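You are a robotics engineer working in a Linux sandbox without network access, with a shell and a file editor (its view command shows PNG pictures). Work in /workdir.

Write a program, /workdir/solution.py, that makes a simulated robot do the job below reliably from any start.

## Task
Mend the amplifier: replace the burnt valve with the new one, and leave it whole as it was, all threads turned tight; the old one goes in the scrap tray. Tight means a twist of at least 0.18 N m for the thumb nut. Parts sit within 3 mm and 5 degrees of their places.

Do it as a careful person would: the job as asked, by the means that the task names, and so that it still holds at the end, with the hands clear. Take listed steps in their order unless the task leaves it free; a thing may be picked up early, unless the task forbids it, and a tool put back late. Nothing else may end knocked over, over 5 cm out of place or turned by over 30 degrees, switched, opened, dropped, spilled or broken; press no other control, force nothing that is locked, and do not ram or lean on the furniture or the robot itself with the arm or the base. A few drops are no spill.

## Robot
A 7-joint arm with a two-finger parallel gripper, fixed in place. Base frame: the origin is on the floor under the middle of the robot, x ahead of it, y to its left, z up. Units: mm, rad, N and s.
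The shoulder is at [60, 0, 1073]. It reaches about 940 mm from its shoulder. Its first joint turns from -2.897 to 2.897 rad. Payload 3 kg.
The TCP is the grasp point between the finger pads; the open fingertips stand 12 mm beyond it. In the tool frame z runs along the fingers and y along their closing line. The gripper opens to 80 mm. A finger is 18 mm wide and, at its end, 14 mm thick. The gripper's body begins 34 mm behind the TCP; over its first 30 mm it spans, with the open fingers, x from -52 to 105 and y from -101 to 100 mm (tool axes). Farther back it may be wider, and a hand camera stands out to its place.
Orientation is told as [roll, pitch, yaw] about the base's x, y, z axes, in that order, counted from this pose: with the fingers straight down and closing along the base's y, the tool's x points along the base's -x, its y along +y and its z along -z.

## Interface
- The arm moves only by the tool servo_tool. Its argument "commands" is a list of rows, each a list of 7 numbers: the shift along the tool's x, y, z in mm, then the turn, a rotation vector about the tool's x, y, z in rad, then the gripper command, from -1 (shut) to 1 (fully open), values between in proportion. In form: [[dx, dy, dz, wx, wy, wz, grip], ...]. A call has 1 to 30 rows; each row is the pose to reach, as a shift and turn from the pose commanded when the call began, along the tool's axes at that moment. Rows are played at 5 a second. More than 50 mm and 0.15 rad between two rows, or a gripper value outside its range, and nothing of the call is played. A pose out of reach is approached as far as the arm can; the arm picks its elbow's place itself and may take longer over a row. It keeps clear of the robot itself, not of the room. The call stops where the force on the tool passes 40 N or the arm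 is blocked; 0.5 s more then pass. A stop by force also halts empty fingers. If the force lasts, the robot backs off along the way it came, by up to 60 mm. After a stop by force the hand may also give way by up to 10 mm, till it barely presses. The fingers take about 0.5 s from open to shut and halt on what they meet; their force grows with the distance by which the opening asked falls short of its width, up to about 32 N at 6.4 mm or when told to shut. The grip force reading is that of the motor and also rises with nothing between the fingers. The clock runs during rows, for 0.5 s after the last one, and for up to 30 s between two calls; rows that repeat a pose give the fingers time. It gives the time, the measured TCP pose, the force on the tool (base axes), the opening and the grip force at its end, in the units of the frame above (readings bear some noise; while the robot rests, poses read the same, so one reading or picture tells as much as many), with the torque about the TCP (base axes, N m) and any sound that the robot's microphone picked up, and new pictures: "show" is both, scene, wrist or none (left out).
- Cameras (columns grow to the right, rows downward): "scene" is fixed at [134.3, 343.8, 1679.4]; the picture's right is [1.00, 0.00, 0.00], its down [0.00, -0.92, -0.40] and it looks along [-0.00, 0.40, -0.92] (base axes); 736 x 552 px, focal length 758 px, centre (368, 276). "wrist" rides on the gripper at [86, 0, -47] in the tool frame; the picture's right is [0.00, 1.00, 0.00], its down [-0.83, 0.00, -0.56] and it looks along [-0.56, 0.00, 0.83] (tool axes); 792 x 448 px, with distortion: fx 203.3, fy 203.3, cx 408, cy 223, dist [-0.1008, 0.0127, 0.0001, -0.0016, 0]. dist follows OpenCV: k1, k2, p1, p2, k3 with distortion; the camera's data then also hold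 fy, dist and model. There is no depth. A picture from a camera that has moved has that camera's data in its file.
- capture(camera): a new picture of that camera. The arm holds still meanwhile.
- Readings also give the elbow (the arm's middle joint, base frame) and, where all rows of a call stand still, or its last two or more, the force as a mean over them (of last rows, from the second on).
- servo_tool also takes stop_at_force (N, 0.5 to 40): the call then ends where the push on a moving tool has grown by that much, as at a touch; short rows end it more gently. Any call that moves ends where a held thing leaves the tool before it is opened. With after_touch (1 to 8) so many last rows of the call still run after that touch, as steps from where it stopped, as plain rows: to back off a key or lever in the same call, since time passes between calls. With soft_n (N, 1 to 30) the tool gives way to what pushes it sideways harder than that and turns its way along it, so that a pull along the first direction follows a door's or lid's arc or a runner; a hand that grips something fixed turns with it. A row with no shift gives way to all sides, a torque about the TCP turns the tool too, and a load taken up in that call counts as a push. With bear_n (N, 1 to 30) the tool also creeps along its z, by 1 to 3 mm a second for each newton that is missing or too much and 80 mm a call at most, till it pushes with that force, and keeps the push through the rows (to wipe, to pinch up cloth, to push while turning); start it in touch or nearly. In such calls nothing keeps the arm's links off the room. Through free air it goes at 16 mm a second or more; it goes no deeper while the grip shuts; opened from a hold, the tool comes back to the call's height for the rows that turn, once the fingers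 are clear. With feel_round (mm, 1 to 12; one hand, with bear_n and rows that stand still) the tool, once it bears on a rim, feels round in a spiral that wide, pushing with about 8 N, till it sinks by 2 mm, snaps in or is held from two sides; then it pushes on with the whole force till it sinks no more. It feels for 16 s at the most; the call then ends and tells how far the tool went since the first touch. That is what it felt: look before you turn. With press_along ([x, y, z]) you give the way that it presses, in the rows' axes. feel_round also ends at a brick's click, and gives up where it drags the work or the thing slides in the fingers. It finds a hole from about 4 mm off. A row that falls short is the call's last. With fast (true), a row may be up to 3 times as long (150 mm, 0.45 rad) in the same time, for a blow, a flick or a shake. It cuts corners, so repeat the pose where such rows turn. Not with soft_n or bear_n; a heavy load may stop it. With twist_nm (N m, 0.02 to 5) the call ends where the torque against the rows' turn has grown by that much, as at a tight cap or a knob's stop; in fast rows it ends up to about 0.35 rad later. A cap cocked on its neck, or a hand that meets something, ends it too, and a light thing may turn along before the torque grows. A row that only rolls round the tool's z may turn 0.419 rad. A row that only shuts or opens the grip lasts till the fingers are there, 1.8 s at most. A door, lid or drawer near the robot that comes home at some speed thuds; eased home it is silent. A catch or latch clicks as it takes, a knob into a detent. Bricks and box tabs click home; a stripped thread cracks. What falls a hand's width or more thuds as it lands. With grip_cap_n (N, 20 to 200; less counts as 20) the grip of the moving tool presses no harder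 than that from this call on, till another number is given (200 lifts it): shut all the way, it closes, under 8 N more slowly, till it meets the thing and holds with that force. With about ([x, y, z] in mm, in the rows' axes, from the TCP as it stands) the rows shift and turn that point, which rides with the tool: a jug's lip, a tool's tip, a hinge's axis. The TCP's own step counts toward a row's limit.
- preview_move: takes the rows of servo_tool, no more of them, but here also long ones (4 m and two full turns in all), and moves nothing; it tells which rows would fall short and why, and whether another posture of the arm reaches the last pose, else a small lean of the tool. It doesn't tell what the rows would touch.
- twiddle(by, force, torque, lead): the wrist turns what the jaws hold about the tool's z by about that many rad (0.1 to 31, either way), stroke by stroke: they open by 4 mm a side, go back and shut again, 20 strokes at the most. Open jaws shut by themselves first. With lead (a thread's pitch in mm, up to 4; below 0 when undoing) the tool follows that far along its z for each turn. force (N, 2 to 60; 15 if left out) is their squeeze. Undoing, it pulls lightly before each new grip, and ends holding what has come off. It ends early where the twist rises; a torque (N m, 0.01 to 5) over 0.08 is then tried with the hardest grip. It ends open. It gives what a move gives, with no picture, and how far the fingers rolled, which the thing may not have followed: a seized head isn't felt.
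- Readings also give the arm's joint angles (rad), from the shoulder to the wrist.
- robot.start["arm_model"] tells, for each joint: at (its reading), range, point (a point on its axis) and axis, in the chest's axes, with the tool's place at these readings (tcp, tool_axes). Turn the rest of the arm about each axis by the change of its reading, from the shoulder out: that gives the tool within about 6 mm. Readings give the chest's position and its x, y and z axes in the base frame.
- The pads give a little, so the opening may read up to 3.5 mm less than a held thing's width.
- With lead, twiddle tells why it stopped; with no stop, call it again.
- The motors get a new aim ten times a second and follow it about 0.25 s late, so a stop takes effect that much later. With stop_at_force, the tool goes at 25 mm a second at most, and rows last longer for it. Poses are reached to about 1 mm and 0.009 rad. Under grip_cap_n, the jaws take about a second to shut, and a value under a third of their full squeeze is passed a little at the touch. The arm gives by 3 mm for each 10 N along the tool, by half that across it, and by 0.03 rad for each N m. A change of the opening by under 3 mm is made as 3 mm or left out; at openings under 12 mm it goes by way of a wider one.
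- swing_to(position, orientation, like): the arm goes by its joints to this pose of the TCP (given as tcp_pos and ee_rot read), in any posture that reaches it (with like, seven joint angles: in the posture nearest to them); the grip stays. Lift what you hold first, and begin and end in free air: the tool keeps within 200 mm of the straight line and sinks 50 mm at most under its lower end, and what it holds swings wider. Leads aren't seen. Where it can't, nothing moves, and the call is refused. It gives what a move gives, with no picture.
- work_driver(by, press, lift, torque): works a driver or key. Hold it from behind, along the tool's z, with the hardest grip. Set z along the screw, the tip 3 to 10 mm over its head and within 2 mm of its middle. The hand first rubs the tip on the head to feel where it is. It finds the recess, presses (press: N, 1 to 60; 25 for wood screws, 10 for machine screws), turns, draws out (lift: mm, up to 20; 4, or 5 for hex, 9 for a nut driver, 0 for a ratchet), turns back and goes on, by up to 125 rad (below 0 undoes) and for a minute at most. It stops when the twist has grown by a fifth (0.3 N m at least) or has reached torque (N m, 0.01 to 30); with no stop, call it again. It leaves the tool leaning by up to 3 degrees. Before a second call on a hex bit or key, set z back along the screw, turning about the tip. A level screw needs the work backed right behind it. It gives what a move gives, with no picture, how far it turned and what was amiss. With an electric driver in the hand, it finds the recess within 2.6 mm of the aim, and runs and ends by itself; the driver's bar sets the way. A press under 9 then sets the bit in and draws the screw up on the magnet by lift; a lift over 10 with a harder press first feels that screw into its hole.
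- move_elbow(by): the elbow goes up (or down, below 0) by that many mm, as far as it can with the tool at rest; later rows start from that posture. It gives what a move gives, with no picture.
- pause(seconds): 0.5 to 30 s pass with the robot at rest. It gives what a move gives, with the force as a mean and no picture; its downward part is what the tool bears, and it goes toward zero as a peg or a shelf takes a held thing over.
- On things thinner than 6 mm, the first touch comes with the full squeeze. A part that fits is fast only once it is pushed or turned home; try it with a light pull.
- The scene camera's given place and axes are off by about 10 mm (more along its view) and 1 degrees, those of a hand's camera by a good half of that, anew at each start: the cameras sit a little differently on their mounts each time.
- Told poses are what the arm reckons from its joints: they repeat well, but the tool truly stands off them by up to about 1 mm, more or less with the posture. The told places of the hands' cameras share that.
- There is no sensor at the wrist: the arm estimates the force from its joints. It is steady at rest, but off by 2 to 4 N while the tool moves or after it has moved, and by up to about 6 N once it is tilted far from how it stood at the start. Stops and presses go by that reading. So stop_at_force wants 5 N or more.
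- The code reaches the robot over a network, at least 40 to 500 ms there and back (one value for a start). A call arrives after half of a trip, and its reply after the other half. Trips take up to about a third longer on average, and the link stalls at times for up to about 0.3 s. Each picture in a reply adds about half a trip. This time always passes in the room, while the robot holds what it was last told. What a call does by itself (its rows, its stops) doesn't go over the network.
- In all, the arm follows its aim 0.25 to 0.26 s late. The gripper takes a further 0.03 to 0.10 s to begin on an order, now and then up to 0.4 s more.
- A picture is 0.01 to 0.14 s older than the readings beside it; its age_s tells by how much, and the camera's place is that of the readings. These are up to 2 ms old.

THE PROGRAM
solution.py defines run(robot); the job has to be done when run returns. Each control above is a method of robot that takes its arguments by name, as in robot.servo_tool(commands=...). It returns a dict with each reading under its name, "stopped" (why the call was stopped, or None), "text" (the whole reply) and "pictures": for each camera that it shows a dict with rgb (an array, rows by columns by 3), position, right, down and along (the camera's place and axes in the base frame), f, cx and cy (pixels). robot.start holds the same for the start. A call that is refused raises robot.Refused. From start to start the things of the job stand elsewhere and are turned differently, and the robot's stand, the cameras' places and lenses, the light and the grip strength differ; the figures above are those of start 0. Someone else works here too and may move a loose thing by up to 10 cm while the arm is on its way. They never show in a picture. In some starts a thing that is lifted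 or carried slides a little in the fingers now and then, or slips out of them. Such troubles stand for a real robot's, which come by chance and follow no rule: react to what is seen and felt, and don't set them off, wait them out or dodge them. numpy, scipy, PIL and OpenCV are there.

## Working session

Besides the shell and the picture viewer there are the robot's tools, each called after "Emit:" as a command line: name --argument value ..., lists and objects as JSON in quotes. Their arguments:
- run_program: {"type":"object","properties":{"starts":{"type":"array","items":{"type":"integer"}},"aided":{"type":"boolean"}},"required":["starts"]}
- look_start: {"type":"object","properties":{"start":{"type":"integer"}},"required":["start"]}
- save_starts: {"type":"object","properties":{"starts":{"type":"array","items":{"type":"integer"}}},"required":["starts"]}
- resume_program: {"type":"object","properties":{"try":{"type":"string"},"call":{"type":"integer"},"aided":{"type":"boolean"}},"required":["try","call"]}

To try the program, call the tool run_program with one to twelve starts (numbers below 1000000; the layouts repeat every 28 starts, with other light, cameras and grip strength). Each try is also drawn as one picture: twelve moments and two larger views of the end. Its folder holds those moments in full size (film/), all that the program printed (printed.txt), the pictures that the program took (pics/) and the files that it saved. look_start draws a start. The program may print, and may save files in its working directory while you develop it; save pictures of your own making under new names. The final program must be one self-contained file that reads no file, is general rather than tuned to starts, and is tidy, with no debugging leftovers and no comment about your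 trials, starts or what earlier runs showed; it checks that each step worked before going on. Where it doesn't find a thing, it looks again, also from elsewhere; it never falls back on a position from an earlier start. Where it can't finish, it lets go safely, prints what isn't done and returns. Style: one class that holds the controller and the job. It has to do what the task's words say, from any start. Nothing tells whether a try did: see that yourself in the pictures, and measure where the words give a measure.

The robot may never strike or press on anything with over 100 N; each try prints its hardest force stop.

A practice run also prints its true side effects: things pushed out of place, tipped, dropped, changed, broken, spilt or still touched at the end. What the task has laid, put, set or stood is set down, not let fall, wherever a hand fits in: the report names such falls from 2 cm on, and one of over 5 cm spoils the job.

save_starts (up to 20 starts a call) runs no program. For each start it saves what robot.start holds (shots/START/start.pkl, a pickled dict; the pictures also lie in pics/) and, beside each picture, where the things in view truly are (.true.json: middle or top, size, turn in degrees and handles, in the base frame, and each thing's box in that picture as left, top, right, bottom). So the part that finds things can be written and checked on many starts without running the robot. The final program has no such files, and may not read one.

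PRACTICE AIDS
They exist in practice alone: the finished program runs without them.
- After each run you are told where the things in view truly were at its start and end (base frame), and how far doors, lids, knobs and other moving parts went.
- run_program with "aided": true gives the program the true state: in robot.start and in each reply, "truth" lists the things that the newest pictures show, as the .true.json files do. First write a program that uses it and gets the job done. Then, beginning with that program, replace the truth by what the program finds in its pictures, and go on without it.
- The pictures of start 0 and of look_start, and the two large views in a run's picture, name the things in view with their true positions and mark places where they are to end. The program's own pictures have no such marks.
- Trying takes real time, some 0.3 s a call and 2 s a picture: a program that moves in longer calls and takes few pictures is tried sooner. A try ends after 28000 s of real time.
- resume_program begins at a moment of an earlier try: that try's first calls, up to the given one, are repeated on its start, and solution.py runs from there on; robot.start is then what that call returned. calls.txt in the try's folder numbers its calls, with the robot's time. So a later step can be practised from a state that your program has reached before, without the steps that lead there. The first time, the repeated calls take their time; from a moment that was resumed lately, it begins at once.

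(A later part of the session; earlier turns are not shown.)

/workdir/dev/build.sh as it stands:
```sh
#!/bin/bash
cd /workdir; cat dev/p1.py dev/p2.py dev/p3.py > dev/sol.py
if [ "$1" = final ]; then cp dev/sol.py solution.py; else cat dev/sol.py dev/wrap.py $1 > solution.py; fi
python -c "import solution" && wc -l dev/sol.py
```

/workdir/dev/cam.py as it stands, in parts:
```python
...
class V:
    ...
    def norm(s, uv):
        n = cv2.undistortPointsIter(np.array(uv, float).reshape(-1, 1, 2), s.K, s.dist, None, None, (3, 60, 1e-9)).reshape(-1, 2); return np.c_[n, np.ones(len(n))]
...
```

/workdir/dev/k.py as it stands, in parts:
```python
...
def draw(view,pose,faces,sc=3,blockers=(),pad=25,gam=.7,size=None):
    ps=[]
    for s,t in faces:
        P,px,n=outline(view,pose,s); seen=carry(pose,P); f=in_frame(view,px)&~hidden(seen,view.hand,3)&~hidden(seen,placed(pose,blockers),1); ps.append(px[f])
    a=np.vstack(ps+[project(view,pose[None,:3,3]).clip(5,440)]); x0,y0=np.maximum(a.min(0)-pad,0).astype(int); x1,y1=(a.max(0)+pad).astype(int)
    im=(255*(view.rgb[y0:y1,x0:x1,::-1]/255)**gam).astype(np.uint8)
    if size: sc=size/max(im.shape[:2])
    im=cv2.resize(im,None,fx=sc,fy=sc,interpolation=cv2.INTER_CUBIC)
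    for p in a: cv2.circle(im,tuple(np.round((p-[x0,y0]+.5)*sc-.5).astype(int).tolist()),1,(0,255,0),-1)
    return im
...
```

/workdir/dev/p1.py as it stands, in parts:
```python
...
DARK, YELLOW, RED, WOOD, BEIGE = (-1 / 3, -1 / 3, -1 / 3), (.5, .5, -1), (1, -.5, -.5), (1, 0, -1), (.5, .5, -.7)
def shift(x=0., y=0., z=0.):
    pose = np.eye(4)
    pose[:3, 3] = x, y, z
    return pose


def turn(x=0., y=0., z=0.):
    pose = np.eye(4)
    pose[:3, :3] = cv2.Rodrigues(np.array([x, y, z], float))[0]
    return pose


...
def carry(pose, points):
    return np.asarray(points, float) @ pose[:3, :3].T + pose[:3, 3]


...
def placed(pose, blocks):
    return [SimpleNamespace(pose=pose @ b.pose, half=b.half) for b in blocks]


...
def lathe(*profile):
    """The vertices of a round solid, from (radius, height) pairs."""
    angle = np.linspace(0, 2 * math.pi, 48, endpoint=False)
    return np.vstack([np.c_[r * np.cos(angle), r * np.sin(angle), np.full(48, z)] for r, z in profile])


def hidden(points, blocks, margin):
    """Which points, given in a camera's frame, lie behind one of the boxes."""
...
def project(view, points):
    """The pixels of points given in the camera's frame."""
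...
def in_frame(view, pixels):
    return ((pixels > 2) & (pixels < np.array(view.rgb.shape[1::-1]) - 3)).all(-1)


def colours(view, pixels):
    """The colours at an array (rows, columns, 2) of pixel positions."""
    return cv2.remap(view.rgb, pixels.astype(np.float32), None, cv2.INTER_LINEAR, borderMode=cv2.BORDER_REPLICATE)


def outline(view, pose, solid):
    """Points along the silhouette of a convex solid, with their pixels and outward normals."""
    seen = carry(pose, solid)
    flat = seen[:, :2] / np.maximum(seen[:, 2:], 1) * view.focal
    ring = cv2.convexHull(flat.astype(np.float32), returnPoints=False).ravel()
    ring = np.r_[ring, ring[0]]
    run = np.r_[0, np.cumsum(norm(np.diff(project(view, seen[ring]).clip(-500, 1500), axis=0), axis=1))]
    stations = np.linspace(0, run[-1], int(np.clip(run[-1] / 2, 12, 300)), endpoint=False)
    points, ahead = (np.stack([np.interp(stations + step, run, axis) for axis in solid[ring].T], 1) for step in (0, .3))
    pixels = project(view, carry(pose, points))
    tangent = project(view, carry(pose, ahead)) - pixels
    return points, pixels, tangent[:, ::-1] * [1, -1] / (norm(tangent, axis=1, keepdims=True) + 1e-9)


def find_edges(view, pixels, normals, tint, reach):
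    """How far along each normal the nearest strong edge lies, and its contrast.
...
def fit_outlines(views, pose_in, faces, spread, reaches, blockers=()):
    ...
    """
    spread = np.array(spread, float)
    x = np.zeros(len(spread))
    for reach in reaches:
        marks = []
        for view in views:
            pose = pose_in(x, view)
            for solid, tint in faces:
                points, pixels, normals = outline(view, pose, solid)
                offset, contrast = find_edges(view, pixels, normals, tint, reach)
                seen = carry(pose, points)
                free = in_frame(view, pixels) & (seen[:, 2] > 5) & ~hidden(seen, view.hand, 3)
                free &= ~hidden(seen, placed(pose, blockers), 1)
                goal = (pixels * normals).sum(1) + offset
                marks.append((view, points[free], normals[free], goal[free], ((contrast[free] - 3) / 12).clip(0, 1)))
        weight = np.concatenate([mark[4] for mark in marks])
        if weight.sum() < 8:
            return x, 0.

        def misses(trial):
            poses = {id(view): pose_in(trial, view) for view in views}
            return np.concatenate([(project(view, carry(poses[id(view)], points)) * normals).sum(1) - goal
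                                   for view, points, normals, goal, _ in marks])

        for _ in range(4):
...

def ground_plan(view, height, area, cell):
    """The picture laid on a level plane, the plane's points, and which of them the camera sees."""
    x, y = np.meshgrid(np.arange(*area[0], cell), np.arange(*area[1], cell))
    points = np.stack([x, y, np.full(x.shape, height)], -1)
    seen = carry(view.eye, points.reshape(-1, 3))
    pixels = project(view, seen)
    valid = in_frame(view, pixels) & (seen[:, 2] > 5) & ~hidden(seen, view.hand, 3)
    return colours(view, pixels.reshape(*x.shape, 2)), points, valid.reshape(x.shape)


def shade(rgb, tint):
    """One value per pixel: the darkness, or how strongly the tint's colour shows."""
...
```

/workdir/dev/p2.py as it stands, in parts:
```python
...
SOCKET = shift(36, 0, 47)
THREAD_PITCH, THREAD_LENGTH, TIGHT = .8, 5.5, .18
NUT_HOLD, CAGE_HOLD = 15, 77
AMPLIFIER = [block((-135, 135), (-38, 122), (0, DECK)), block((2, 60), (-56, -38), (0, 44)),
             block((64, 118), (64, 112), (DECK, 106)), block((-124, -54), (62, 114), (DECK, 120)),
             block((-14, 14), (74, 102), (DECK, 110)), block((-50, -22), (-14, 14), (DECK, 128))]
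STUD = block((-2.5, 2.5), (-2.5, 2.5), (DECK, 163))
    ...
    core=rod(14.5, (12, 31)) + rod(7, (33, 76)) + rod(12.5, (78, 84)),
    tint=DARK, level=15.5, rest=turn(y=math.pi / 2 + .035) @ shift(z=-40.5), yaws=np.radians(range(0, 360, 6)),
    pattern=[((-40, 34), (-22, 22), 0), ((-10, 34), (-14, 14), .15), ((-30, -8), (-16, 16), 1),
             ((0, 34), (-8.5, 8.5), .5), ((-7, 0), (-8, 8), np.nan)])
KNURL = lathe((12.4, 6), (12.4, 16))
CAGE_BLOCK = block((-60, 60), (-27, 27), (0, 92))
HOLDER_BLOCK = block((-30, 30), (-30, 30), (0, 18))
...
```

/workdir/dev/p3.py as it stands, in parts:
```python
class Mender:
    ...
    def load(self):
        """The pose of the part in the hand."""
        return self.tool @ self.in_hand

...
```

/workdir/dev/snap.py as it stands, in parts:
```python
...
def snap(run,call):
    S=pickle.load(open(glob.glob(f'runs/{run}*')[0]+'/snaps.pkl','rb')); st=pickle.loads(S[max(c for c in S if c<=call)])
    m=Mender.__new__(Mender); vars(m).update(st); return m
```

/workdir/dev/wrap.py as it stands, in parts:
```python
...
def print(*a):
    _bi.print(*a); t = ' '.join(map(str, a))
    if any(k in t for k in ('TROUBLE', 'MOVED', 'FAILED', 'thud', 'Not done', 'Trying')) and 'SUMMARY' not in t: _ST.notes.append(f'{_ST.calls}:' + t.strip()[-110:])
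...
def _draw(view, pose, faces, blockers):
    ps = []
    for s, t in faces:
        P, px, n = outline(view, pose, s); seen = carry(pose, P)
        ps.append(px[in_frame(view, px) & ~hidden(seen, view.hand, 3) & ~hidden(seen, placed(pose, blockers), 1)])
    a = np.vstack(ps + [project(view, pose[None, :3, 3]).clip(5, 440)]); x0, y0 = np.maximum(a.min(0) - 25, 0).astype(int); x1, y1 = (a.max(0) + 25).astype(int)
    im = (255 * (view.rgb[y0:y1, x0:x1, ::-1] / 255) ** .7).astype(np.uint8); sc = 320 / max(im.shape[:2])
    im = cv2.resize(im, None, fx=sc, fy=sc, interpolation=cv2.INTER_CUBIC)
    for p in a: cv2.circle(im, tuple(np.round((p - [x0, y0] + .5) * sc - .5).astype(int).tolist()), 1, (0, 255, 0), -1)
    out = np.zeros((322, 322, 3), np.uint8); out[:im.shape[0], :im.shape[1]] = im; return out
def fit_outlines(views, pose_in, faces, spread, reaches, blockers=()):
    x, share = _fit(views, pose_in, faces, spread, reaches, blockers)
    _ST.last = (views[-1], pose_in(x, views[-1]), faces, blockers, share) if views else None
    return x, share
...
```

View /workdir/v/a.png

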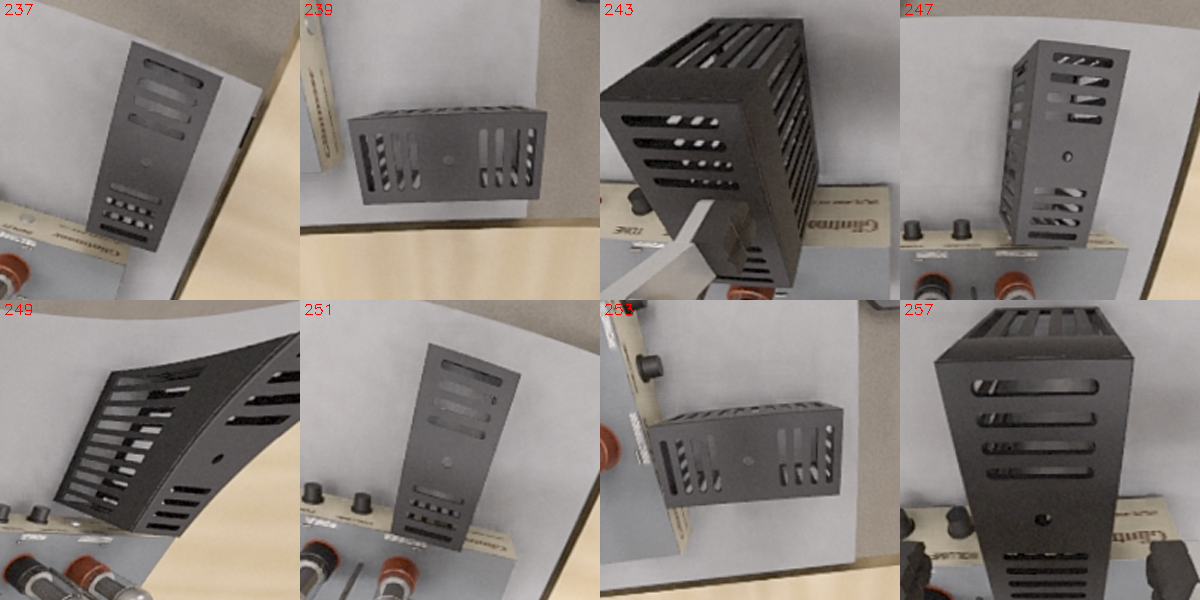

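```bash
cd /workdir && mkdir -p dev/old && cp dev/p1.py dev/p2.py dev/p3.py dev/wrap.py dev/old/ && python - <<'EOF'
import re
p=open('dev/p1.py').read()
def rep(s,a,b):
    assert s.count(a)==1,(s.count(a),a); return s.replace(a,b)
p=rep(p,'''def outline(view, pose, solid):
    """Points along the silhouette of a convex solid, with their pixels and outward normals."""''','''def outline(view, pose, solid, blockers):
    """Points along the silhouette of a convex solid, their pixels, outward normals and whether they are in sight."""''')
p=rep(p,'''    pixels = project(view, carry(pose, points))
    tangent = project(view, carry(pose, ahead)) - pixels
    return points, pixels, tangent[:, ::-1] * [1, -1] / (norm(tangent, axis=1, keepdims=True) + 1e-9)
''','''    seen = carry(pose, points)
    pixels = project(view, seen)
    tangent = project(view, carry(pose, ahead)) - pixels
    free = in_frame(view, pixels) & (seen[:, 2] > 5) & ~hidden(seen, view.hand, 3)
    free &= ~hidden(seen, placed(pose, blockers), 1)
    return points, pixels, tangent[:, ::-1] * [1, -1] / (norm(tangent, axis=1, keepdims=True) + 1e-9), free
''')
p=rep(p,'''                points, pixels, normals = outline(view, pose, solid)
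                offset, contrast = find_edges(view, pixels, normals, tint, reach)
                seen = carry(pose, points)
                free = in_frame(view, pixels) & (seen[:, 2] > 5) & ~hidden(seen, view.hand, 3)
                free &= ~hidden(seen, placed(pose, blockers), 1)
''','''                points, pixels, normals, free = outline(view, pose, solid, blockers)
                offset, contrast = find_edges(view, pixels, normals, tint, reach)
''')
p=rep(p,'''def ground_plan(''','''def search_outlines(views, pose, trials, faces, blockers=()):
    """Of many trial poses near a model's pose, the one whose outlines run best along edges in the views."""
    support = np.zeros(len(trials))
    for view, (solid, tint) in itertools.product(views, faces):
        points, _, normals, free = outline(view, view.eye @ pose, solid, blockers)
        if free.sum() > 3:
            some = np.flatnonzero(free)[::math.ceil(free.sum() / 40)]
            seen = (view.eye @ trials @ np.c_[points[some], np.ones(len(some))].T)[:, :3].transpose(0, 2, 1)
            pixels = project(view, seen.reshape(-1, 3)).reshape(len(trials), -1, 2)
            across = normals[some] * max(1.3, 1.2 * view.focal[0] / norm(seen.mean((0, 1))))
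            drop = np.log((colours(view, pixels - across) + 15) / (colours(view, pixels + across) + 15))
            support += np.tanh((norm(drop, axis=2) / 1.7 if tint is None else drop @ np.array(tint)) / .3).mean(1)
    return trials[support.argmax()]


def jiggles(pivot, step=2., turn_step=.05):
    """A grid of small motions in the x-y plane of a pose, turning about its origin."""
    shifts = np.array([shift(x * step, y * step) for x in range(-5, 6) for y in range(-5, 6)])
    turns = np.array([turn(z=k * turn_step) for k in range(-7, 8)])
    return pivot @ (shifts[:, None] @ turns).reshape(-1, 4, 4) @ inv(pivot)


def ground_plan(''')
p+='''

def likeness(view, pose, solids, tint):
    """How well a model, painted as (convex solid, value) pairs in their order, matches a tint round it in a view."""
    hulls = [cv2.convexHull(project(view, carry(view.eye @ pose, solid)).astype(np.float32)) for solid, _ in solids]
    corner = np.vstack(hulls).min(0)[0].round() - 6
    columns, rows = (np.vstack(hulls).max(0)[0] - corner + 6).astype(int).clip(max=200)
    painted = np.zeros((rows, columns), np.uint8)
    for hull, (_, value) in zip(hulls, solids):
        cv2.fillConvexPoly(painted, ((hull - corner) * 16).astype(np.int32), 255 * value, cv2.LINE_AA, 4)
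    seen = shade(colours(view, np.stack(np.meshgrid(range(columns), range(rows)), -1) + corner), tint)
    seen = seen.clip(max=np.median(seen[painted > 200]) * .8)
    return np.mean((seen - seen.mean()) * (painted - painted.mean())) / (seen.std() * painted.std() + 1e-6)
'''
open('dev/p1.py','w').write(p)
p=open('dev/p2.py').read()
p=rep(p,'''THREAD_PITCH, THREAD_LENGTH, TIGHT = .8, 5.5, .18
NUT_HOLD, CAGE_HOLD = 15, 77
''','''THREAD_PITCH, THREAD_LENGTH, TIGHT = .8, 5.5, .18
THREAD_ANGLE = THREAD_LENGTH / THREAD_PITCH * math.tau
NUT_HOLD, CAGE_HOLD = 17, 77
TILT_RANGE = (-.5, .87)  # how far the hand can tilt with its fingertips on the bench
''')
p=rep(p,'''yaws=np.radians(range(0, 360, 6)),
    pattern=[((-40, 34), (-22, 22), 0), ((-10, 34), (-14, 14), .15), ((-30, -8), (-16, 16), 1),
             ((0, 34), (-8.5, 8.5), .5), ((-7, 0), (-8, 8), np.nan)])
KNURL = lathe((12.4, 6), (12.4, 16))
''','''yaws=np.radians(range(0, 360, 10)),
    pattern=[((-44, 56), (-23, 23), 0), ((-38, -29), (-9, 9), .45), ((-10, 35), (-13.5, 13.5), .25),
             ((-30, -8), (-16, 16), 1), ((-8, 36), (-10, 10), .55), ((-7, -1), (-6, 6), .3)])
KNURL, COLLAR = lathe((12.4, 6), (12.4, 16)), lathe((6.7, 0), (6.7, 6))
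NUT_RESTS = [(0, 11), (math.pi, 5), (.65, 12.3), (math.pi / 2, 12.4)]  # tilt, and height of the knurl's middle
''')
open('dev/p2.py','w').write(p)
for f in ('dev/k.py','dev/wrap.py'):
    s=open(f).read()
    s=s.replace("P,px,n=outline(view,pose,s); seen=carry(pose,P); f=in_frame(view,px)&~hidden(seen,view.hand,3)&~hidden(seen,placed(pose,blockers),1); ps.append(px[f])","P,px,n,f=outline(view,pose,s,blockers); ps.append(px[f])")
    s=s.replace("""P, px, n = outline(view, pose, s); seen = carry(pose, P)
        ps.append(px[in_frame(view, px) & ~hidden(seen, view.hand, 3) & ~hidden(seen, placed(pose, blockers), 1)])""","""P, px, n, f = outline(view, pose, s, blockers); ps.append(px[f])""")
    open(f,'w').write(s)
EOF
dev/build.sh && cat > /tmp/t.py <<'EOF'
import sys; sys.path.insert(0,'dev')
from snap import *
def nut_like(view,pose):
    bore=lathe((2.4,16 if inv(view.eye@pose)[2,3]>8 else 0))
    return likeness(view,pose,[(KNURL,1),(COLLAR,1),(bore,0)],YELLOW)
def lie(m,x,y,floor,views):
    out=[]
    for tilt,height in NUT_RESTS:
        best=None
        for yaw in np.arange(0,math.tau,math.tau/8 if 0<tilt<3 else 7):
            pose=shift(x,y,floor+height)@turn(z=yaw)@turn(y=tilt)@shift(z=-11)
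            def moved(x): 
                c=carry(pose,(0,0,11)); return shift(*c+x[:3])@turn(z=x[3])@shift(*-c)@pose
            xx,share=fit_outlines(views,lambda x,v:v.eye@moved(x),[(KNURL,YELLOW)],[5,5,.3,.4 if 0<tilt<3 else 1e-6],(6,3,2))
            f=moved(xx); l=np.mean([nut_like(v,f) for v in views])
            if best is None or l>best[0]: best=(l,share,math.degrees(math.atan2(f[1,2],f[0,2])))
        out.append(best)
    return np.array(out).T
for s,groups in ((41,((43,45),(47,49),(49,52),(52,))),(50,((223,225),(227,229),(229,232),(232,))),(55,((234,236),(238,240),(240,243),(243,))),(45,((233,235),(235,238))),(47,((283,285),(285,288)))):
    P=load(f'023_start{s}'); m=snap(f'023_start{s}',115)
    for g in groups:
        ps=[p for p in P if p.call in g]; t=ps[-1].truth['thumb nut']; c=carry(inv(m.frame),t['centre'])
        t0=time.time(); r=lie(m,c[0]+1,c[1]-1,0,[p.v for p in ps]); print(s,g,t['tilt'],'like',r[0],'share',r[1],r[2].round(),round(time.time()-t0,1))
EOF
python /tmp/t.py
```

```text
1225 dev/sol.py
41 (43, 45) 180 like [0.84 0.91 0.91 0.87] share [0.59 0.61 0.66 0.75] [   0.    0.  -65. -178.] 0.2
41 (47, 49) 180 like [0.94 0.95 0.94 0.81] share [0.71 0.93 0.75 0.34] [   0.    0. -148.  133.] 0.2
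41 (49, 52) 180 like [0.88 0.93 0.87 0.79] share [0.42 0.77 0.55 0.39] [   0.   -0. -173.  178.] 0.3
41 (52,) 180 like [0.56 0.96 0.79 0.76] share [0.42 0.92 0.28 0.38] [   0.   -0. -177.  178.] 0.1
50 (223, 225) 37 like [0.9  0.82 0.96 0.88] share [0.75 0.61 0.99 0.71] [  0.   0. -88. 137.] 0.3
50 (227, 229) 37 like [0.94 0.89 0.97 0.71] share [0.96 0.7  1.   0.38] [  0.  -0. -87.   5.] 0.4
50 (229, 232) 37 like [0.88 0.71 0.96 0.84] share [0.54 0.32 0.95 0.44] [  0.  -0. -89. 150.] 0.3
50 (232,) 37 like [0.88 0.82 0.96 0.91] share [0.5  0.38 0.99 0.66] [  0.  -0. -90. -28.] 0.1
55 (234, 236) 0 like [0.93 0.85 0.93 0.89] share [1.   0.63 0.79 0.63] [ 0.  0. 72. -1.] 0.3
55 (238, 240) 0 like [0.93 0.94 0.94 0.86] share [0.95 1.   0.95 0.46] [ 0.  0. 93. 92.] 0.2
55 (240, 243) 0 like [0.95 0.8  0.92 0.87] share [1.   0.43 0.64 0.71] [   0.    0.  109. -178.] 0.3
55 (243,) 0 like [0.96 0.92 0.93 0.94] share [1.   0.58 0.9  0.89] [   0.   -0.  175. -178.] 0.1
45 (233, 235) 0 like [0.96 0.93 0.95 0.83] share [0.8  0.81 0.97 0.44] [ 0.  0. 31. 50.] 0.4
45 (235, 238) 0 like [0.96 0.78 0.93 0.85] share [0.9  0.4  0.75 0.38] [  0.  -0. 110. -37.] 0.4
47 (283, 285) 0 like [0.96 0.94 0.95 0.83] share [0.93 0.94 0.91 0.43] [  0.   0. 138.  89.] 0.5
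47 (285, 288) 0 like [0.95 0.78 0.93 0.85] share [1.   0.51 0.77 0.6 ] [  0.  -0. 111. 176.] 0.5
```

```bash
cd /workdir && cat dev/p1.py
```

```text
"""Replaces the amplifier's burnt valve.

Units are mm, rad and N. Poses are 4 x 4 matrices. Once the amplifier is found, all work is done in
its frame: the origin is on the bench under the stud, x to the right, y to the back and z up.
"""
import itertools
import math
from types import SimpleNamespace

import cv2
import numpy as np
from numpy.linalg import inv, norm
from scipy.ndimage import uniform_filter1d
from scipy.spatial.transform import Rotation

DARK, YELLOW, RED, WOOD, BEIGE = (-1 / 3, -1 / 3, -1 / 3), (.5, .5, -1), (1, -.5, -.5), (1, 0, -1), (.5, .5, -.7)


def shift(x=0., y=0., z=0.):
    pose = np.eye(4)
    pose[:3, 3] = x, y, z
    return pose


def turn(x=0., y=0., z=0.):
    pose = np.eye(4)
    pose[:3, :3] = cv2.Rodrigues(np.array([x, y, z], float))[0]
    return pose


def motion(six):
    return shift(*six[:3]) @ turn(*six[3:6])


def rotvec(pose):
    return Rotation.from_matrix(pose[:3, :3]).as_rotvec()


def carry(pose, points):
    return np.asarray(points, float) @ pose[:3, :3].T + pose[:3, 3]


def block(x, y, z, pose=np.eye(4)):
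    """A box with the given extents along the axes of a pose."""
    low, high = np.sort(np.array([x, y, z], float)).T
    return SimpleNamespace(pose=pose @ shift(*(low + high) / 2), half=(high - low) / 2)


def placed(pose, blocks):
    return [SimpleNamespace(pose=pose @ b.pose, half=b.half) for b in blocks]


def corners(box):
    return carry(box.pose, box.half * list(itertools.product((-1, 1), repeat=3)))


def lathe(*profile):
    """The vertices of a round solid, from (radius, height) pairs."""
    angle = np.linspace(0, 2 * math.pi, 48, endpoint=False)
    return np.vstack([np.c_[r * np.cos(angle), r * np.sin(angle), np.full(48, z)] for r, z in profile])


def hidden(points, blocks, margin):
    """Which points, given in a camera's frame, lie behind one of the boxes."""
    covered = np.zeros(len(points), bool)
    for box in blocks:
        back = inv(box.pose)
        eye = back[:3, 3]
        ray = carry(back, points) - eye + 1e-9
        near, far = (-box.half - margin - eye) / ray, (box.half + margin - eye) / ray
        enter, leave = np.minimum(near, far).max(1), np.maximum(near, far).min(1)
        covered |= (enter < leave) & (leave > 0) & (enter < 1 - 4 * (margin + 1) / norm(ray, axis=1))
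    return covered


def project(view, points):
    """The pixels of points given in the camera's frame."""
    k1, k2, p1, p2, k3 = view.dist
    x, y = (points[:, :2] / np.maximum(points[:, 2:], 1)).T
    r = x * x + y * y
    gain = 1 + r * (k1 + r * (k2 + r * k3))
    bent = np.c_[x * gain + 2 * p1 * x * y + p2 * (r + 2 * x * x), y * gain + p1 * (r + 2 * y * y) + 2 * p2 * x * y]
    return bent * view.focal + view.centre


def in_frame(view, pixels):
    return ((pixels > 2) & (pixels < np.array(view.rgb.shape[1::-1]) - 3)).all(-1)


def colours(view, pixels):
    """The colours at an array (rows, columns, 2) of pixel positions."""
    return cv2.remap(view.rgb, pixels.astype(np.float32), None, cv2.INTER_LINEAR, borderMode=cv2.BORDER_REPLICATE)


def outline(view, pose, solid, blockers):
    """Points along the silhouette of a convex solid, their pixels, outward normals and whether they are in sight."""
    seen = carry(pose, solid)
    flat = seen[:, :2] / np.maximum(seen[:, 2:], 1) * view.focal
    ring = cv2.convexHull(flat.astype(np.float32), returnPoints=False).ravel()
    ring = np.r_[ring, ring[0]]
    run = np.r_[0, np.cumsum(norm(np.diff(project(view, seen[ring]).clip(-500, 1500), axis=0), axis=1))]
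    stations = np.linspace(0, run[-1], int(np.clip(run[-1] / 2, 12, 300)), endpoint=False)
    points, ahead = (np.stack([np.interp(stations + step, run, axis) for axis in solid[ring].T], 1) for step in (0, .3))
    seen = carry(pose, points)
    pixels = project(view, seen)
    tangent = project(view, carry(pose, ahead)) - pixels
    free = in_frame(view, pixels) & (seen[:, 2] > 5) & ~hidden(seen, view.hand, 3)
    free &= ~hidden(seen, placed(pose, blockers), 1)
    return points, pixels, tangent[:, ::-1] * [1, -1] / (norm(tangent, axis=1, keepdims=True) + 1e-9), free


def find_edges(view, pixels, normals, tint, reach):
    """How far along each normal the nearest strong edge lies, and its contrast.

    The tint weighs red, green and blue so that the inside scores higher than the outside;
    without one, any change of colour counts.
    """
    steps = np.arange(-reach - 1.5, reach + 1.6, .5)
    profile = colours(view, pixels[:, None] + normals[:, None] * steps[:, None])
    profile = uniform_filter1d(profile, 3, axis=0, mode='wrap')
    drop = profile[:, :-4] + profile[:, 1:-3] - profile[:, 3:-1] - profile[:, 4:]
    response = norm(drop, axis=2) / 3.5 if tint is None else drop @ np.array(tint) / 2
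    level = uniform_filter1d(profile.max(2), 5, axis=1)[:, 2:-2] + 20 if tint == DARK else 1
    steps = steps[2:-2]
    peak = (response[:, 1:-1] >= response[:, :-2]) & (response[:, 1:-1] >= response[:, 2:])
    score = peak * np.sqrt((response / level)[:, 1:-1].clip(0)) * np.exp(-.5 * (steps[1:-1] / reach) ** 2)
    rows, best = np.arange(len(pixels)), score.argmax(1) + 1
    before, top, after = (response[rows, best + k] for k in (-1, 0, 1))
    offset = steps[best] + .25 * np.clip((after - before) / (2 * top - before - after + 1e-6), -1, 1)
    return offset, top * (score.max(1) > 0)


def fit_outlines(views, pose_in, faces, spread, reaches, blockers=()):
    """Adjusts parameters till a model's outlines lie on the edges in the views.

    pose_in(x, view) is the model's pose in the view's camera frame, faces are (solid, tint) pairs,
    spread is how far each parameter is expected from 0 and reaches are the search ranges in pixels.
    Returns the parameters and the share of the visible outline that lies on an edge.
    """
    spread = np.array(spread, float)
    x = np.zeros(len(spread))
    for reach in reaches:
        marks = []
        for view in views:
            pose = pose_in(x, view)
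            for solid, tint in faces:
                points, pixels, normals, free = outline(view, pose, solid, blockers)
                offset, contrast = find_edges(view, pixels, normals, tint, reach)
                goal = (pixels * normals).sum(1) + offset
                marks.append((view, points[free], normals[free], goal[free], ((contrast[free] - 3) / 12).clip(0, 1)))
        weight = np.concatenate([mark[4] for mark in marks])
        if weight.sum() < 8:
            return x, 0.

        def misses(trial):
            poses = {id(view): pose_in(trial, view) for view in views}
            return np.concatenate([(project(view, carry(poses[id(view)], points)) * normals).sum(1) - goal
                                   for view, points, normals, goal, _ in marks])

        for _ in range(4):
            miss = misses(x)
            slope = np.stack([(misses(x + step) - miss) * 100 for step in np.diag(spread) / 100], 1)
            trust = weight / (1 + (miss / (reach / 4)) ** 2)
            x = x - spread * np.linalg.solve((slope.T * trust) @ slope + np.eye(len(x)),
                                             slope.T @ (trust * miss) + x / spread)
    return x, float(np.mean((abs(miss) < 1) & (weight > .2)))


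def search_outlines(views, pose, trials, faces, blockers=()):
    """Of many trial poses near a model's pose, the one whose outlines run best along edges in the views."""
    support = np.zeros(len(trials))
    for view, (solid, tint) in itertools.product(views, faces):
        points, _, normals, free = outline(view, view.eye @ pose, solid, blockers)
        if free.sum() > 3:
            some = np.flatnonzero(free)[::math.ceil(free.sum() / 40)]
            seen = (view.eye @ trials @ np.c_[points[some], np.ones(len(some))].T)[:, :3].transpose(0, 2, 1)
            pixels = project(view, seen.reshape(-1, 3)).reshape(len(trials), -1, 2)
            across = normals[some] * max(1.3, 1.2 * view.focal[0] / norm(seen.mean((0, 1))))
            drop = np.log((colours(view, pixels - across) + 15) / (colours(view, pixels + across) + 15))
            support += np.tanh((norm(drop, axis=2) / 1.7 if tint is None else drop @ np.array(tint)) / .3).mean(1)
    return trials[support.argmax()]


def jiggles(pivot, step=2., turn_step=.05):
    """A grid of small motions in the x-y plane of a pose, turning about its origin."""
    shifts = np.array([shift(x * step, y * step) for x in range(-5, 6) for y in range(-5, 6)])
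    turns = np.array([turn(z=k * turn_step) for k in range(-7, 8)])
    return pivot @ (shifts[:, None] @ turns).reshape(-1, 4, 4) @ inv(pivot)


def ground_plan(view, height, area, cell):
    """The picture laid on a level plane, the plane's points, and which of them the camera sees."""
    x, y = np.meshgrid(np.arange(*area[0], cell), np.arange(*area[1], cell))
    points = np.stack([x, y, np.full(x.shape, height)], -1)
    seen = carry(view.eye, points.reshape(-1, 3))
    pixels = project(view, seen)
    valid = in_frame(view, pixels) & (seen[:, 2] > 5) & ~hidden(seen, view.hand, 3)
    return colours(view, pixels.reshape(*x.shape, 2)), points, valid.reshape(x.shape)


def shade(rgb, tint):
    """One value per pixel: the darkness, or how strongly the tint's colour shows."""
    if tint == DARK:
        return -np.log(2 * rgb.max(-1) - rgb.min(-1) + 20)
    if tint == RED:
        return (rgb[..., 0] - 1.9 * rgb[..., 1]).clip(0) / (rgb.max(-1) + 25)
    return (np.minimum(rgb[..., 0], 1.3 * rgb[..., 1]) - 1.15 * rgb[..., 2]).clip(0) / (rgb.max(-1) + 25)


def slopes(image):
    return np.nan_to_num(np.stack(np.gradient(image), -1))


def match_plan(image, valid, patches, yaws, cell, noise):
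    """Scores a pattern of (x range, y range, value) patches at every cell of a plan, by its values and
    by the direction of its edges. Returns the best score and its yaw for each cell."""
    def correlate(a, b):
        return cv2.filter2D(a.astype(np.float32), -1, b.astype(np.float32), borderType=cv2.BORDER_CONSTANT)

    size = int(max(math.hypot(max(map(abs, x)), max(map(abs, y))) for x, y, _ in patches) / cell) + 1
    grid = np.mgrid[-size:size + 1, -size:size + 1] * cell
    edges = slopes(np.where(valid, image, np.nan))
    edges /= norm(edges, axis=2, keepdims=True) + noise / 3
    image = (image - np.median(image[valid])).clip(-noise) * valid
    scores = []
    for yaw in yaws:
        u, v = grid[1] * math.cos(yaw) + grid[0] * math.sin(yaw), grid[0] * math.cos(yaw) - grid[1] * math.sin(yaw)
        pattern = np.full(u.shape, np.nan)
        for (x0, x1), (y0, y1), value in patches:
            pattern[(u >= x0) & (u <= x1) & (v >= y0) & (v <= y1)] = value
        share, rim = np.isfinite(pattern) / np.isfinite(pattern).sum(), slopes(pattern)
        rim /= norm(rim, axis=2, keepdims=True) + .05
        pattern = np.nan_to_num((pattern - np.nanmean(pattern)) / np.nanstd(pattern))
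        variance = correlate(image ** 2, share) - correlate(image, share) ** 2
        values = correlate(image, share * pattern) / np.sqrt(variance.clip(0) + noise ** 2)
        directions = sum(correlate(edges[..., k], rim[..., k]) for k in (0, 1)) / norm(rim, axis=2).sum()
        scores.append(np.sqrt(values.clip(0) * directions.clip(0)) * valid)
    return np.max(scores, 0), np.asarray(yaws)[np.argmax(scores, 0)]


def peaks(score, count, least):
    """The cells of the highest separate maxima."""
    rows, columns = np.nonzero((score >= cv2.dilate(score, np.ones((15, 15), np.uint8))) & (score > least))
    return [(rows[k], columns[k]) for k in np.argsort(-score[rows, columns])[:count]]


def likeness(view, pose, solids, tint):
    """How well a model, painted as (convex solid, value) pairs in their order, matches a tint round it in a view."""
    hulls = [cv2.convexHull(project(view, carry(view.eye @ pose, solid)).astype(np.float32)) for solid, _ in solids]
    corner = np.vstack(hulls).min(0)[0].round() - 6
    columns, rows = (np.vstack(hulls).max(0)[0] - corner + 6).astype(int).clip(max=200)
    painted = np.zeros((rows, columns), np.uint8)
    for hull, (_, value) in zip(hulls, solids):
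        cv2.fillConvexPoly(painted, ((hull - corner) * 16).astype(np.int32), 255 * value, cv2.LINE_AA, 4)
    seen = shade(colours(view, np.stack(np.meshgrid(range(columns), range(rows)), -1) + corner), tint)
    seen = seen.clip(max=np.median(seen[painted > 200]) * .8)
    return np.mean((seen - seen.mean()) * (painted - painted.mean())) / (seen.std() * painted.std() + 1e-6)
```

```bash
cd /workdir && cat dev/p2.py
```

```text
def skin(blocks, spacing):
    """Points spread over the faces of boxes."""
    clouds = []
    for box in blocks:
        axes = [np.linspace(-1, 1, int(2 * half / spacing) + 2) for half in box.half]
        grid = np.stack(np.meshgrid(*axes), -1).reshape(-1, 3)
        clouds.append(carry(box.pose, grid[abs(grid).max(1) == 1] * box.half))
    return np.vstack(clouds)


def clearance(points, blocks):
    """The least distance from points to boxes, negative inside one."""
    least = 99.
    for box in blocks:
        outside = abs(carry(inv(box.pose), points)) - box.half
        outside = outside[outside.max(1) < max(least, 0)]
        if len(outside):
            least = min(least, (norm(outside.clip(0), axis=1) + outside.max(1).clip(max=0)).min())
    return least


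def rod(radius, heights):
    """Boxes that together nearly fill an upright cylinder."""
    return [block((-.87 * radius, .87 * radius), (-radius / 2, radius / 2), heights, turn(z=k * math.pi / 3))
            for k in range(3)]


def between_pads(pose):
    """A part's pose in the tool frame, once the flat pads have centred and squared it."""
    y, z = (0, math.copysign(1, pose[1, 1]), 0), pose[:3, 2] * (1, 0, 1) / norm(pose[[0, 2], 2])
    squared = shift(pose[0, 3], 0, pose[2, 3])
    squared[:3, :3] = np.c_[np.cross(y, z), y, z]
    return squared


def overhead(x, y, z, yaw, tilt=0.):
    """A tool pose with the fingers down and the camera looking toward yaw."""
    return shift(x, y, z) @ turn(z=yaw) @ turn(y=tilt) @ FINGERS_DOWN


def sideways(height, azimuth, slope):
    """A tool pose on an upright part's axis, coming from azimuth and pointing down by slope, camera on top."""
    return shift(z=height) @ turn(z=azimuth) @ turn(y=-math.pi / 2 - slope)


def finger_blocks(opening):
    return [block((-9, 9), (side * (opening / 2 + inner), side * (opening / 2 + outer)), z) for side in (-1, 1)
            for inner, outer, z in ((0, 14, (-10, 12)), (2, 23, (-22, -10)), (6, 31, (-34, -22)))]


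def hand_points(opening):
    return np.vstack([skin(finger_blocks(opening), 4), HAND_BODY])


FINGERS_DOWN = turn(y=math.pi)
CAMERA_AT = (86, 0, -47)
PALM = block((-52, 6), (-101, 101), (-110, -37))
HAND_BODY = np.vstack([skin([block((-54, 34), (-103, 103), (-70, -32)), block((34, 110), (-24, 24), (-70, -32))], 10),
                       skin([block((-54, 34), (-103, 103), (-110, -70)), block((-55, 55), (-55, 55), (-230, -110))], 25)])

DECK, CAGE_TOP, CRUISE = 58, 150, 290
SOCKET = shift(36, 0, 47)
THREAD_PITCH, THREAD_LENGTH, TIGHT = .8, 5.5, .18
THREAD_ANGLE = THREAD_LENGTH / THREAD_PITCH * math.tau
NUT_HOLD, CAGE_HOLD = 17, 77
TILT_RANGE = (-.5, .87)  # how far the hand can tilt with its fingertips on the bench
AMPLIFIER = [block((-135, 135), (-38, 122), (0, DECK)), block((2, 60), (-56, -38), (0, 44)),
             block((64, 118), (64, 112), (DECK, 106)), block((-124, -54), (62, 114), (DECK, 120)),
             block((-14, 14), (74, 102), (DECK, 110)), block((-50, -22), (-14, 14), (DECK, 128))]
STUD = block((-2.5, 2.5), (-2.5, 2.5), (DECK, 163))
BENCH = block((-700, 900), (-210, 500), (-60, -2))
NEIGHBOURS = block((465, 900), (-210, 300), (0, 50))
TRAY_ROOM = skin([block((-80, 80), (-60, 60), (0, 55)), block((-70, 70), (-110, 110), (50, 120)),
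                  block((-150, 150), (-35, 35), (50, 120))], 15)
FREE_BENCH = ((-165, 430), (-195, 115))
SEARCH_AREA = ((-200, 480), (-240, 200))
BENCH_VIEWS = [(20, -130, 300, 1.57), (290, -130, 300, 1.57)]
SPARE_VIEWS = [(150, -200, 280, 1.57), (340, 20, 280, 3.), (-110, -120, 280, .6), (90, 40, 320, 3.75)]

VALVE_BASE, VALVE_PLATE = (lathe((16, 11), (16, 32)), DARK), (lathe((8.5, 40), (8.5, 74)), DARK)
VALVE_DOME = (lathe((14.3, 77), *[(14.3 * math.cos(a), 80 + 12 * math.sin(a)) for a in np.linspace(0, 1.5, 8)]), None)
VALVE = SimpleNamespace(
    width=27.5, blocks=[block((-10, 10), (-10, 10), (0, 11)), block((-14, 14), (-15, 15), (11, 91))],
    faces=[VALVE_BASE, VALVE_PLATE, VALVE_DOME], held_faces=[VALVE_BASE, VALVE_DOME],
    core=rod(14.5, (12, 31)) + rod(7, (33, 76)) + rod(12.5, (78, 84)),
    tint=DARK, level=15.5, rest=turn(y=math.pi / 2 + .035) @ shift(z=-40.5), yaws=np.radians(range(0, 360, 10)),
    pattern=[((-44, 56), (-23, 23), 0), ((-38, -29), (-9, 9), .45), ((-10, 35), (-13.5, 13.5), .25),
             ((-30, -8), (-16, 16), 1), ((-8, 36), (-10, 10), .55), ((-7, -1), (-6, 6), .3)])
KNURL, COLLAR = lathe((12.4, 6), (12.4, 16)), lathe((6.7, 0), (6.7, 6))
NUT_RESTS = [(0, 11), (math.pi, 5), (.65, 12.3), (math.pi / 2, 12.4)]  # tilt, and height of the knurl's middle
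CAGE_BLOCK = block((-60, 60), (-27, 27), (0, 92))
HOLDER_BLOCK = block((-30, 30), (-30, 30), (0, 18))
PARTS = {
    'new valve': VALVE,
    'burnt valve': VALVE,
    'nut': SimpleNamespace(
        width=25, blocks=[block((-11, 11), (-11, 11), (0, 16))], faces=[(KNURL, YELLOW)], core=[],
        held_faces=[(KNURL, YELLOW), (lathe((2.4, 16)), DARK)], tint=YELLOW, level=12, rest=shift(z=-12), yaws=[0.],
        pattern=[((-21, 21), (-21, 21), 0), ((-13, 13), (-6, 6), 1), ((-6, 6), (-13, 13), 1), ((-10, 10), (-10, 10), 1)]),
    'cage': SimpleNamespace(
        width=54, blocks=[CAGE_BLOCK], faces=[(corners(CAGE_BLOCK), DARK)], core=[],
        tint=DARK, level=85, rest=shift(z=-85), yaws=np.radians(range(0, 180, 6)),
        pattern=[((-76, 76), (-42, 42), 0), ((-62, 62), (-29, 29), 1)]),
    'tray': SimpleNamespace(
        blocks=[block((-75, 75), (-55, 55), (0, 2))] + [block((70 * k, 75 * k), (-55, 55), (0, 30)) for k in (-1, 1)]
        + [block((-75, 75), (50 * k, 55 * k), (0, 30)) for k in (-1, 1)],
        faces=[(np.vstack([lathe((13, 0), (14.5, 30)) + [60 * a, 40 * b, 0] for a in (-1, 1) for b in (-1, 1)]), RED)],
        core=[], tint=RED, level=22, rest=shift(z=-22), yaws=np.radians(range(0, 180, 6)),
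        pattern=[((-90, 90), (-70, 70), 0), ((-75, 75), (-55, 55), 1)]),
    'holder': SimpleNamespace(
        blocks=[HOLDER_BLOCK], faces=[(corners(HOLDER_BLOCK), WOOD)], core=[],
        tint=WOOD, level=16, rest=shift(z=-16), yaws=np.radians(range(0, 90, 10)),
        pattern=[((-42, 42), (-42, 42), 0), ((-30, 30), (-30, 30), 1), ((-9, 9), (-9, 9), np.nan)]),
}

# The closed amplifier as it shows in a picture: its outlines, and patches with their darkness.
CLOSED_CAGE = placed(shift(z=DECK), [CAGE_BLOCK])
AMPLIFIER_FACES = [(KNURL + [0, 0, CAGE_TOP], YELLOW), (corners(CLOSED_CAGE[0]), DARK),
                   (corners(block((-135, 135), (-38, 122), (DECK, DECK))), None),
                   (corners(block((-135, 135), (-38, -38), (8, DECK))), BEIGE)]
AMPLIFIER_SHADES = np.array([
    (a, b, z, darkness) for x, y, z, darkness in (
        ((-55, 55), (18, 24), CAGE_TOP, 1), ((-55, 55), (-24, -18), CAGE_TOP, 1), ((-57, -30), (-24, 24), CAGE_TOP, 1),
        ((30, 57), (-24, 24), CAGE_TOP, 1), ((68, 114), (74, 100), 106, 1), ((-120, -58), (74, 100), 120, 1),
        ((85, 130), (-33, 30), DECK, 0), ((-130, -85), (-33, 30), DECK, 0), ((-50, -20), (108, 118), DECK, 0),
        ((25, 55), (108, 118), DECK, 0), ((-125, 125), (-38, -38), 50, -.3), ((-125, 125), (-90, -70), 0, -.2))
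    for a in np.linspace(*x, 6) for b in np.linspace(*y, 3)])
```

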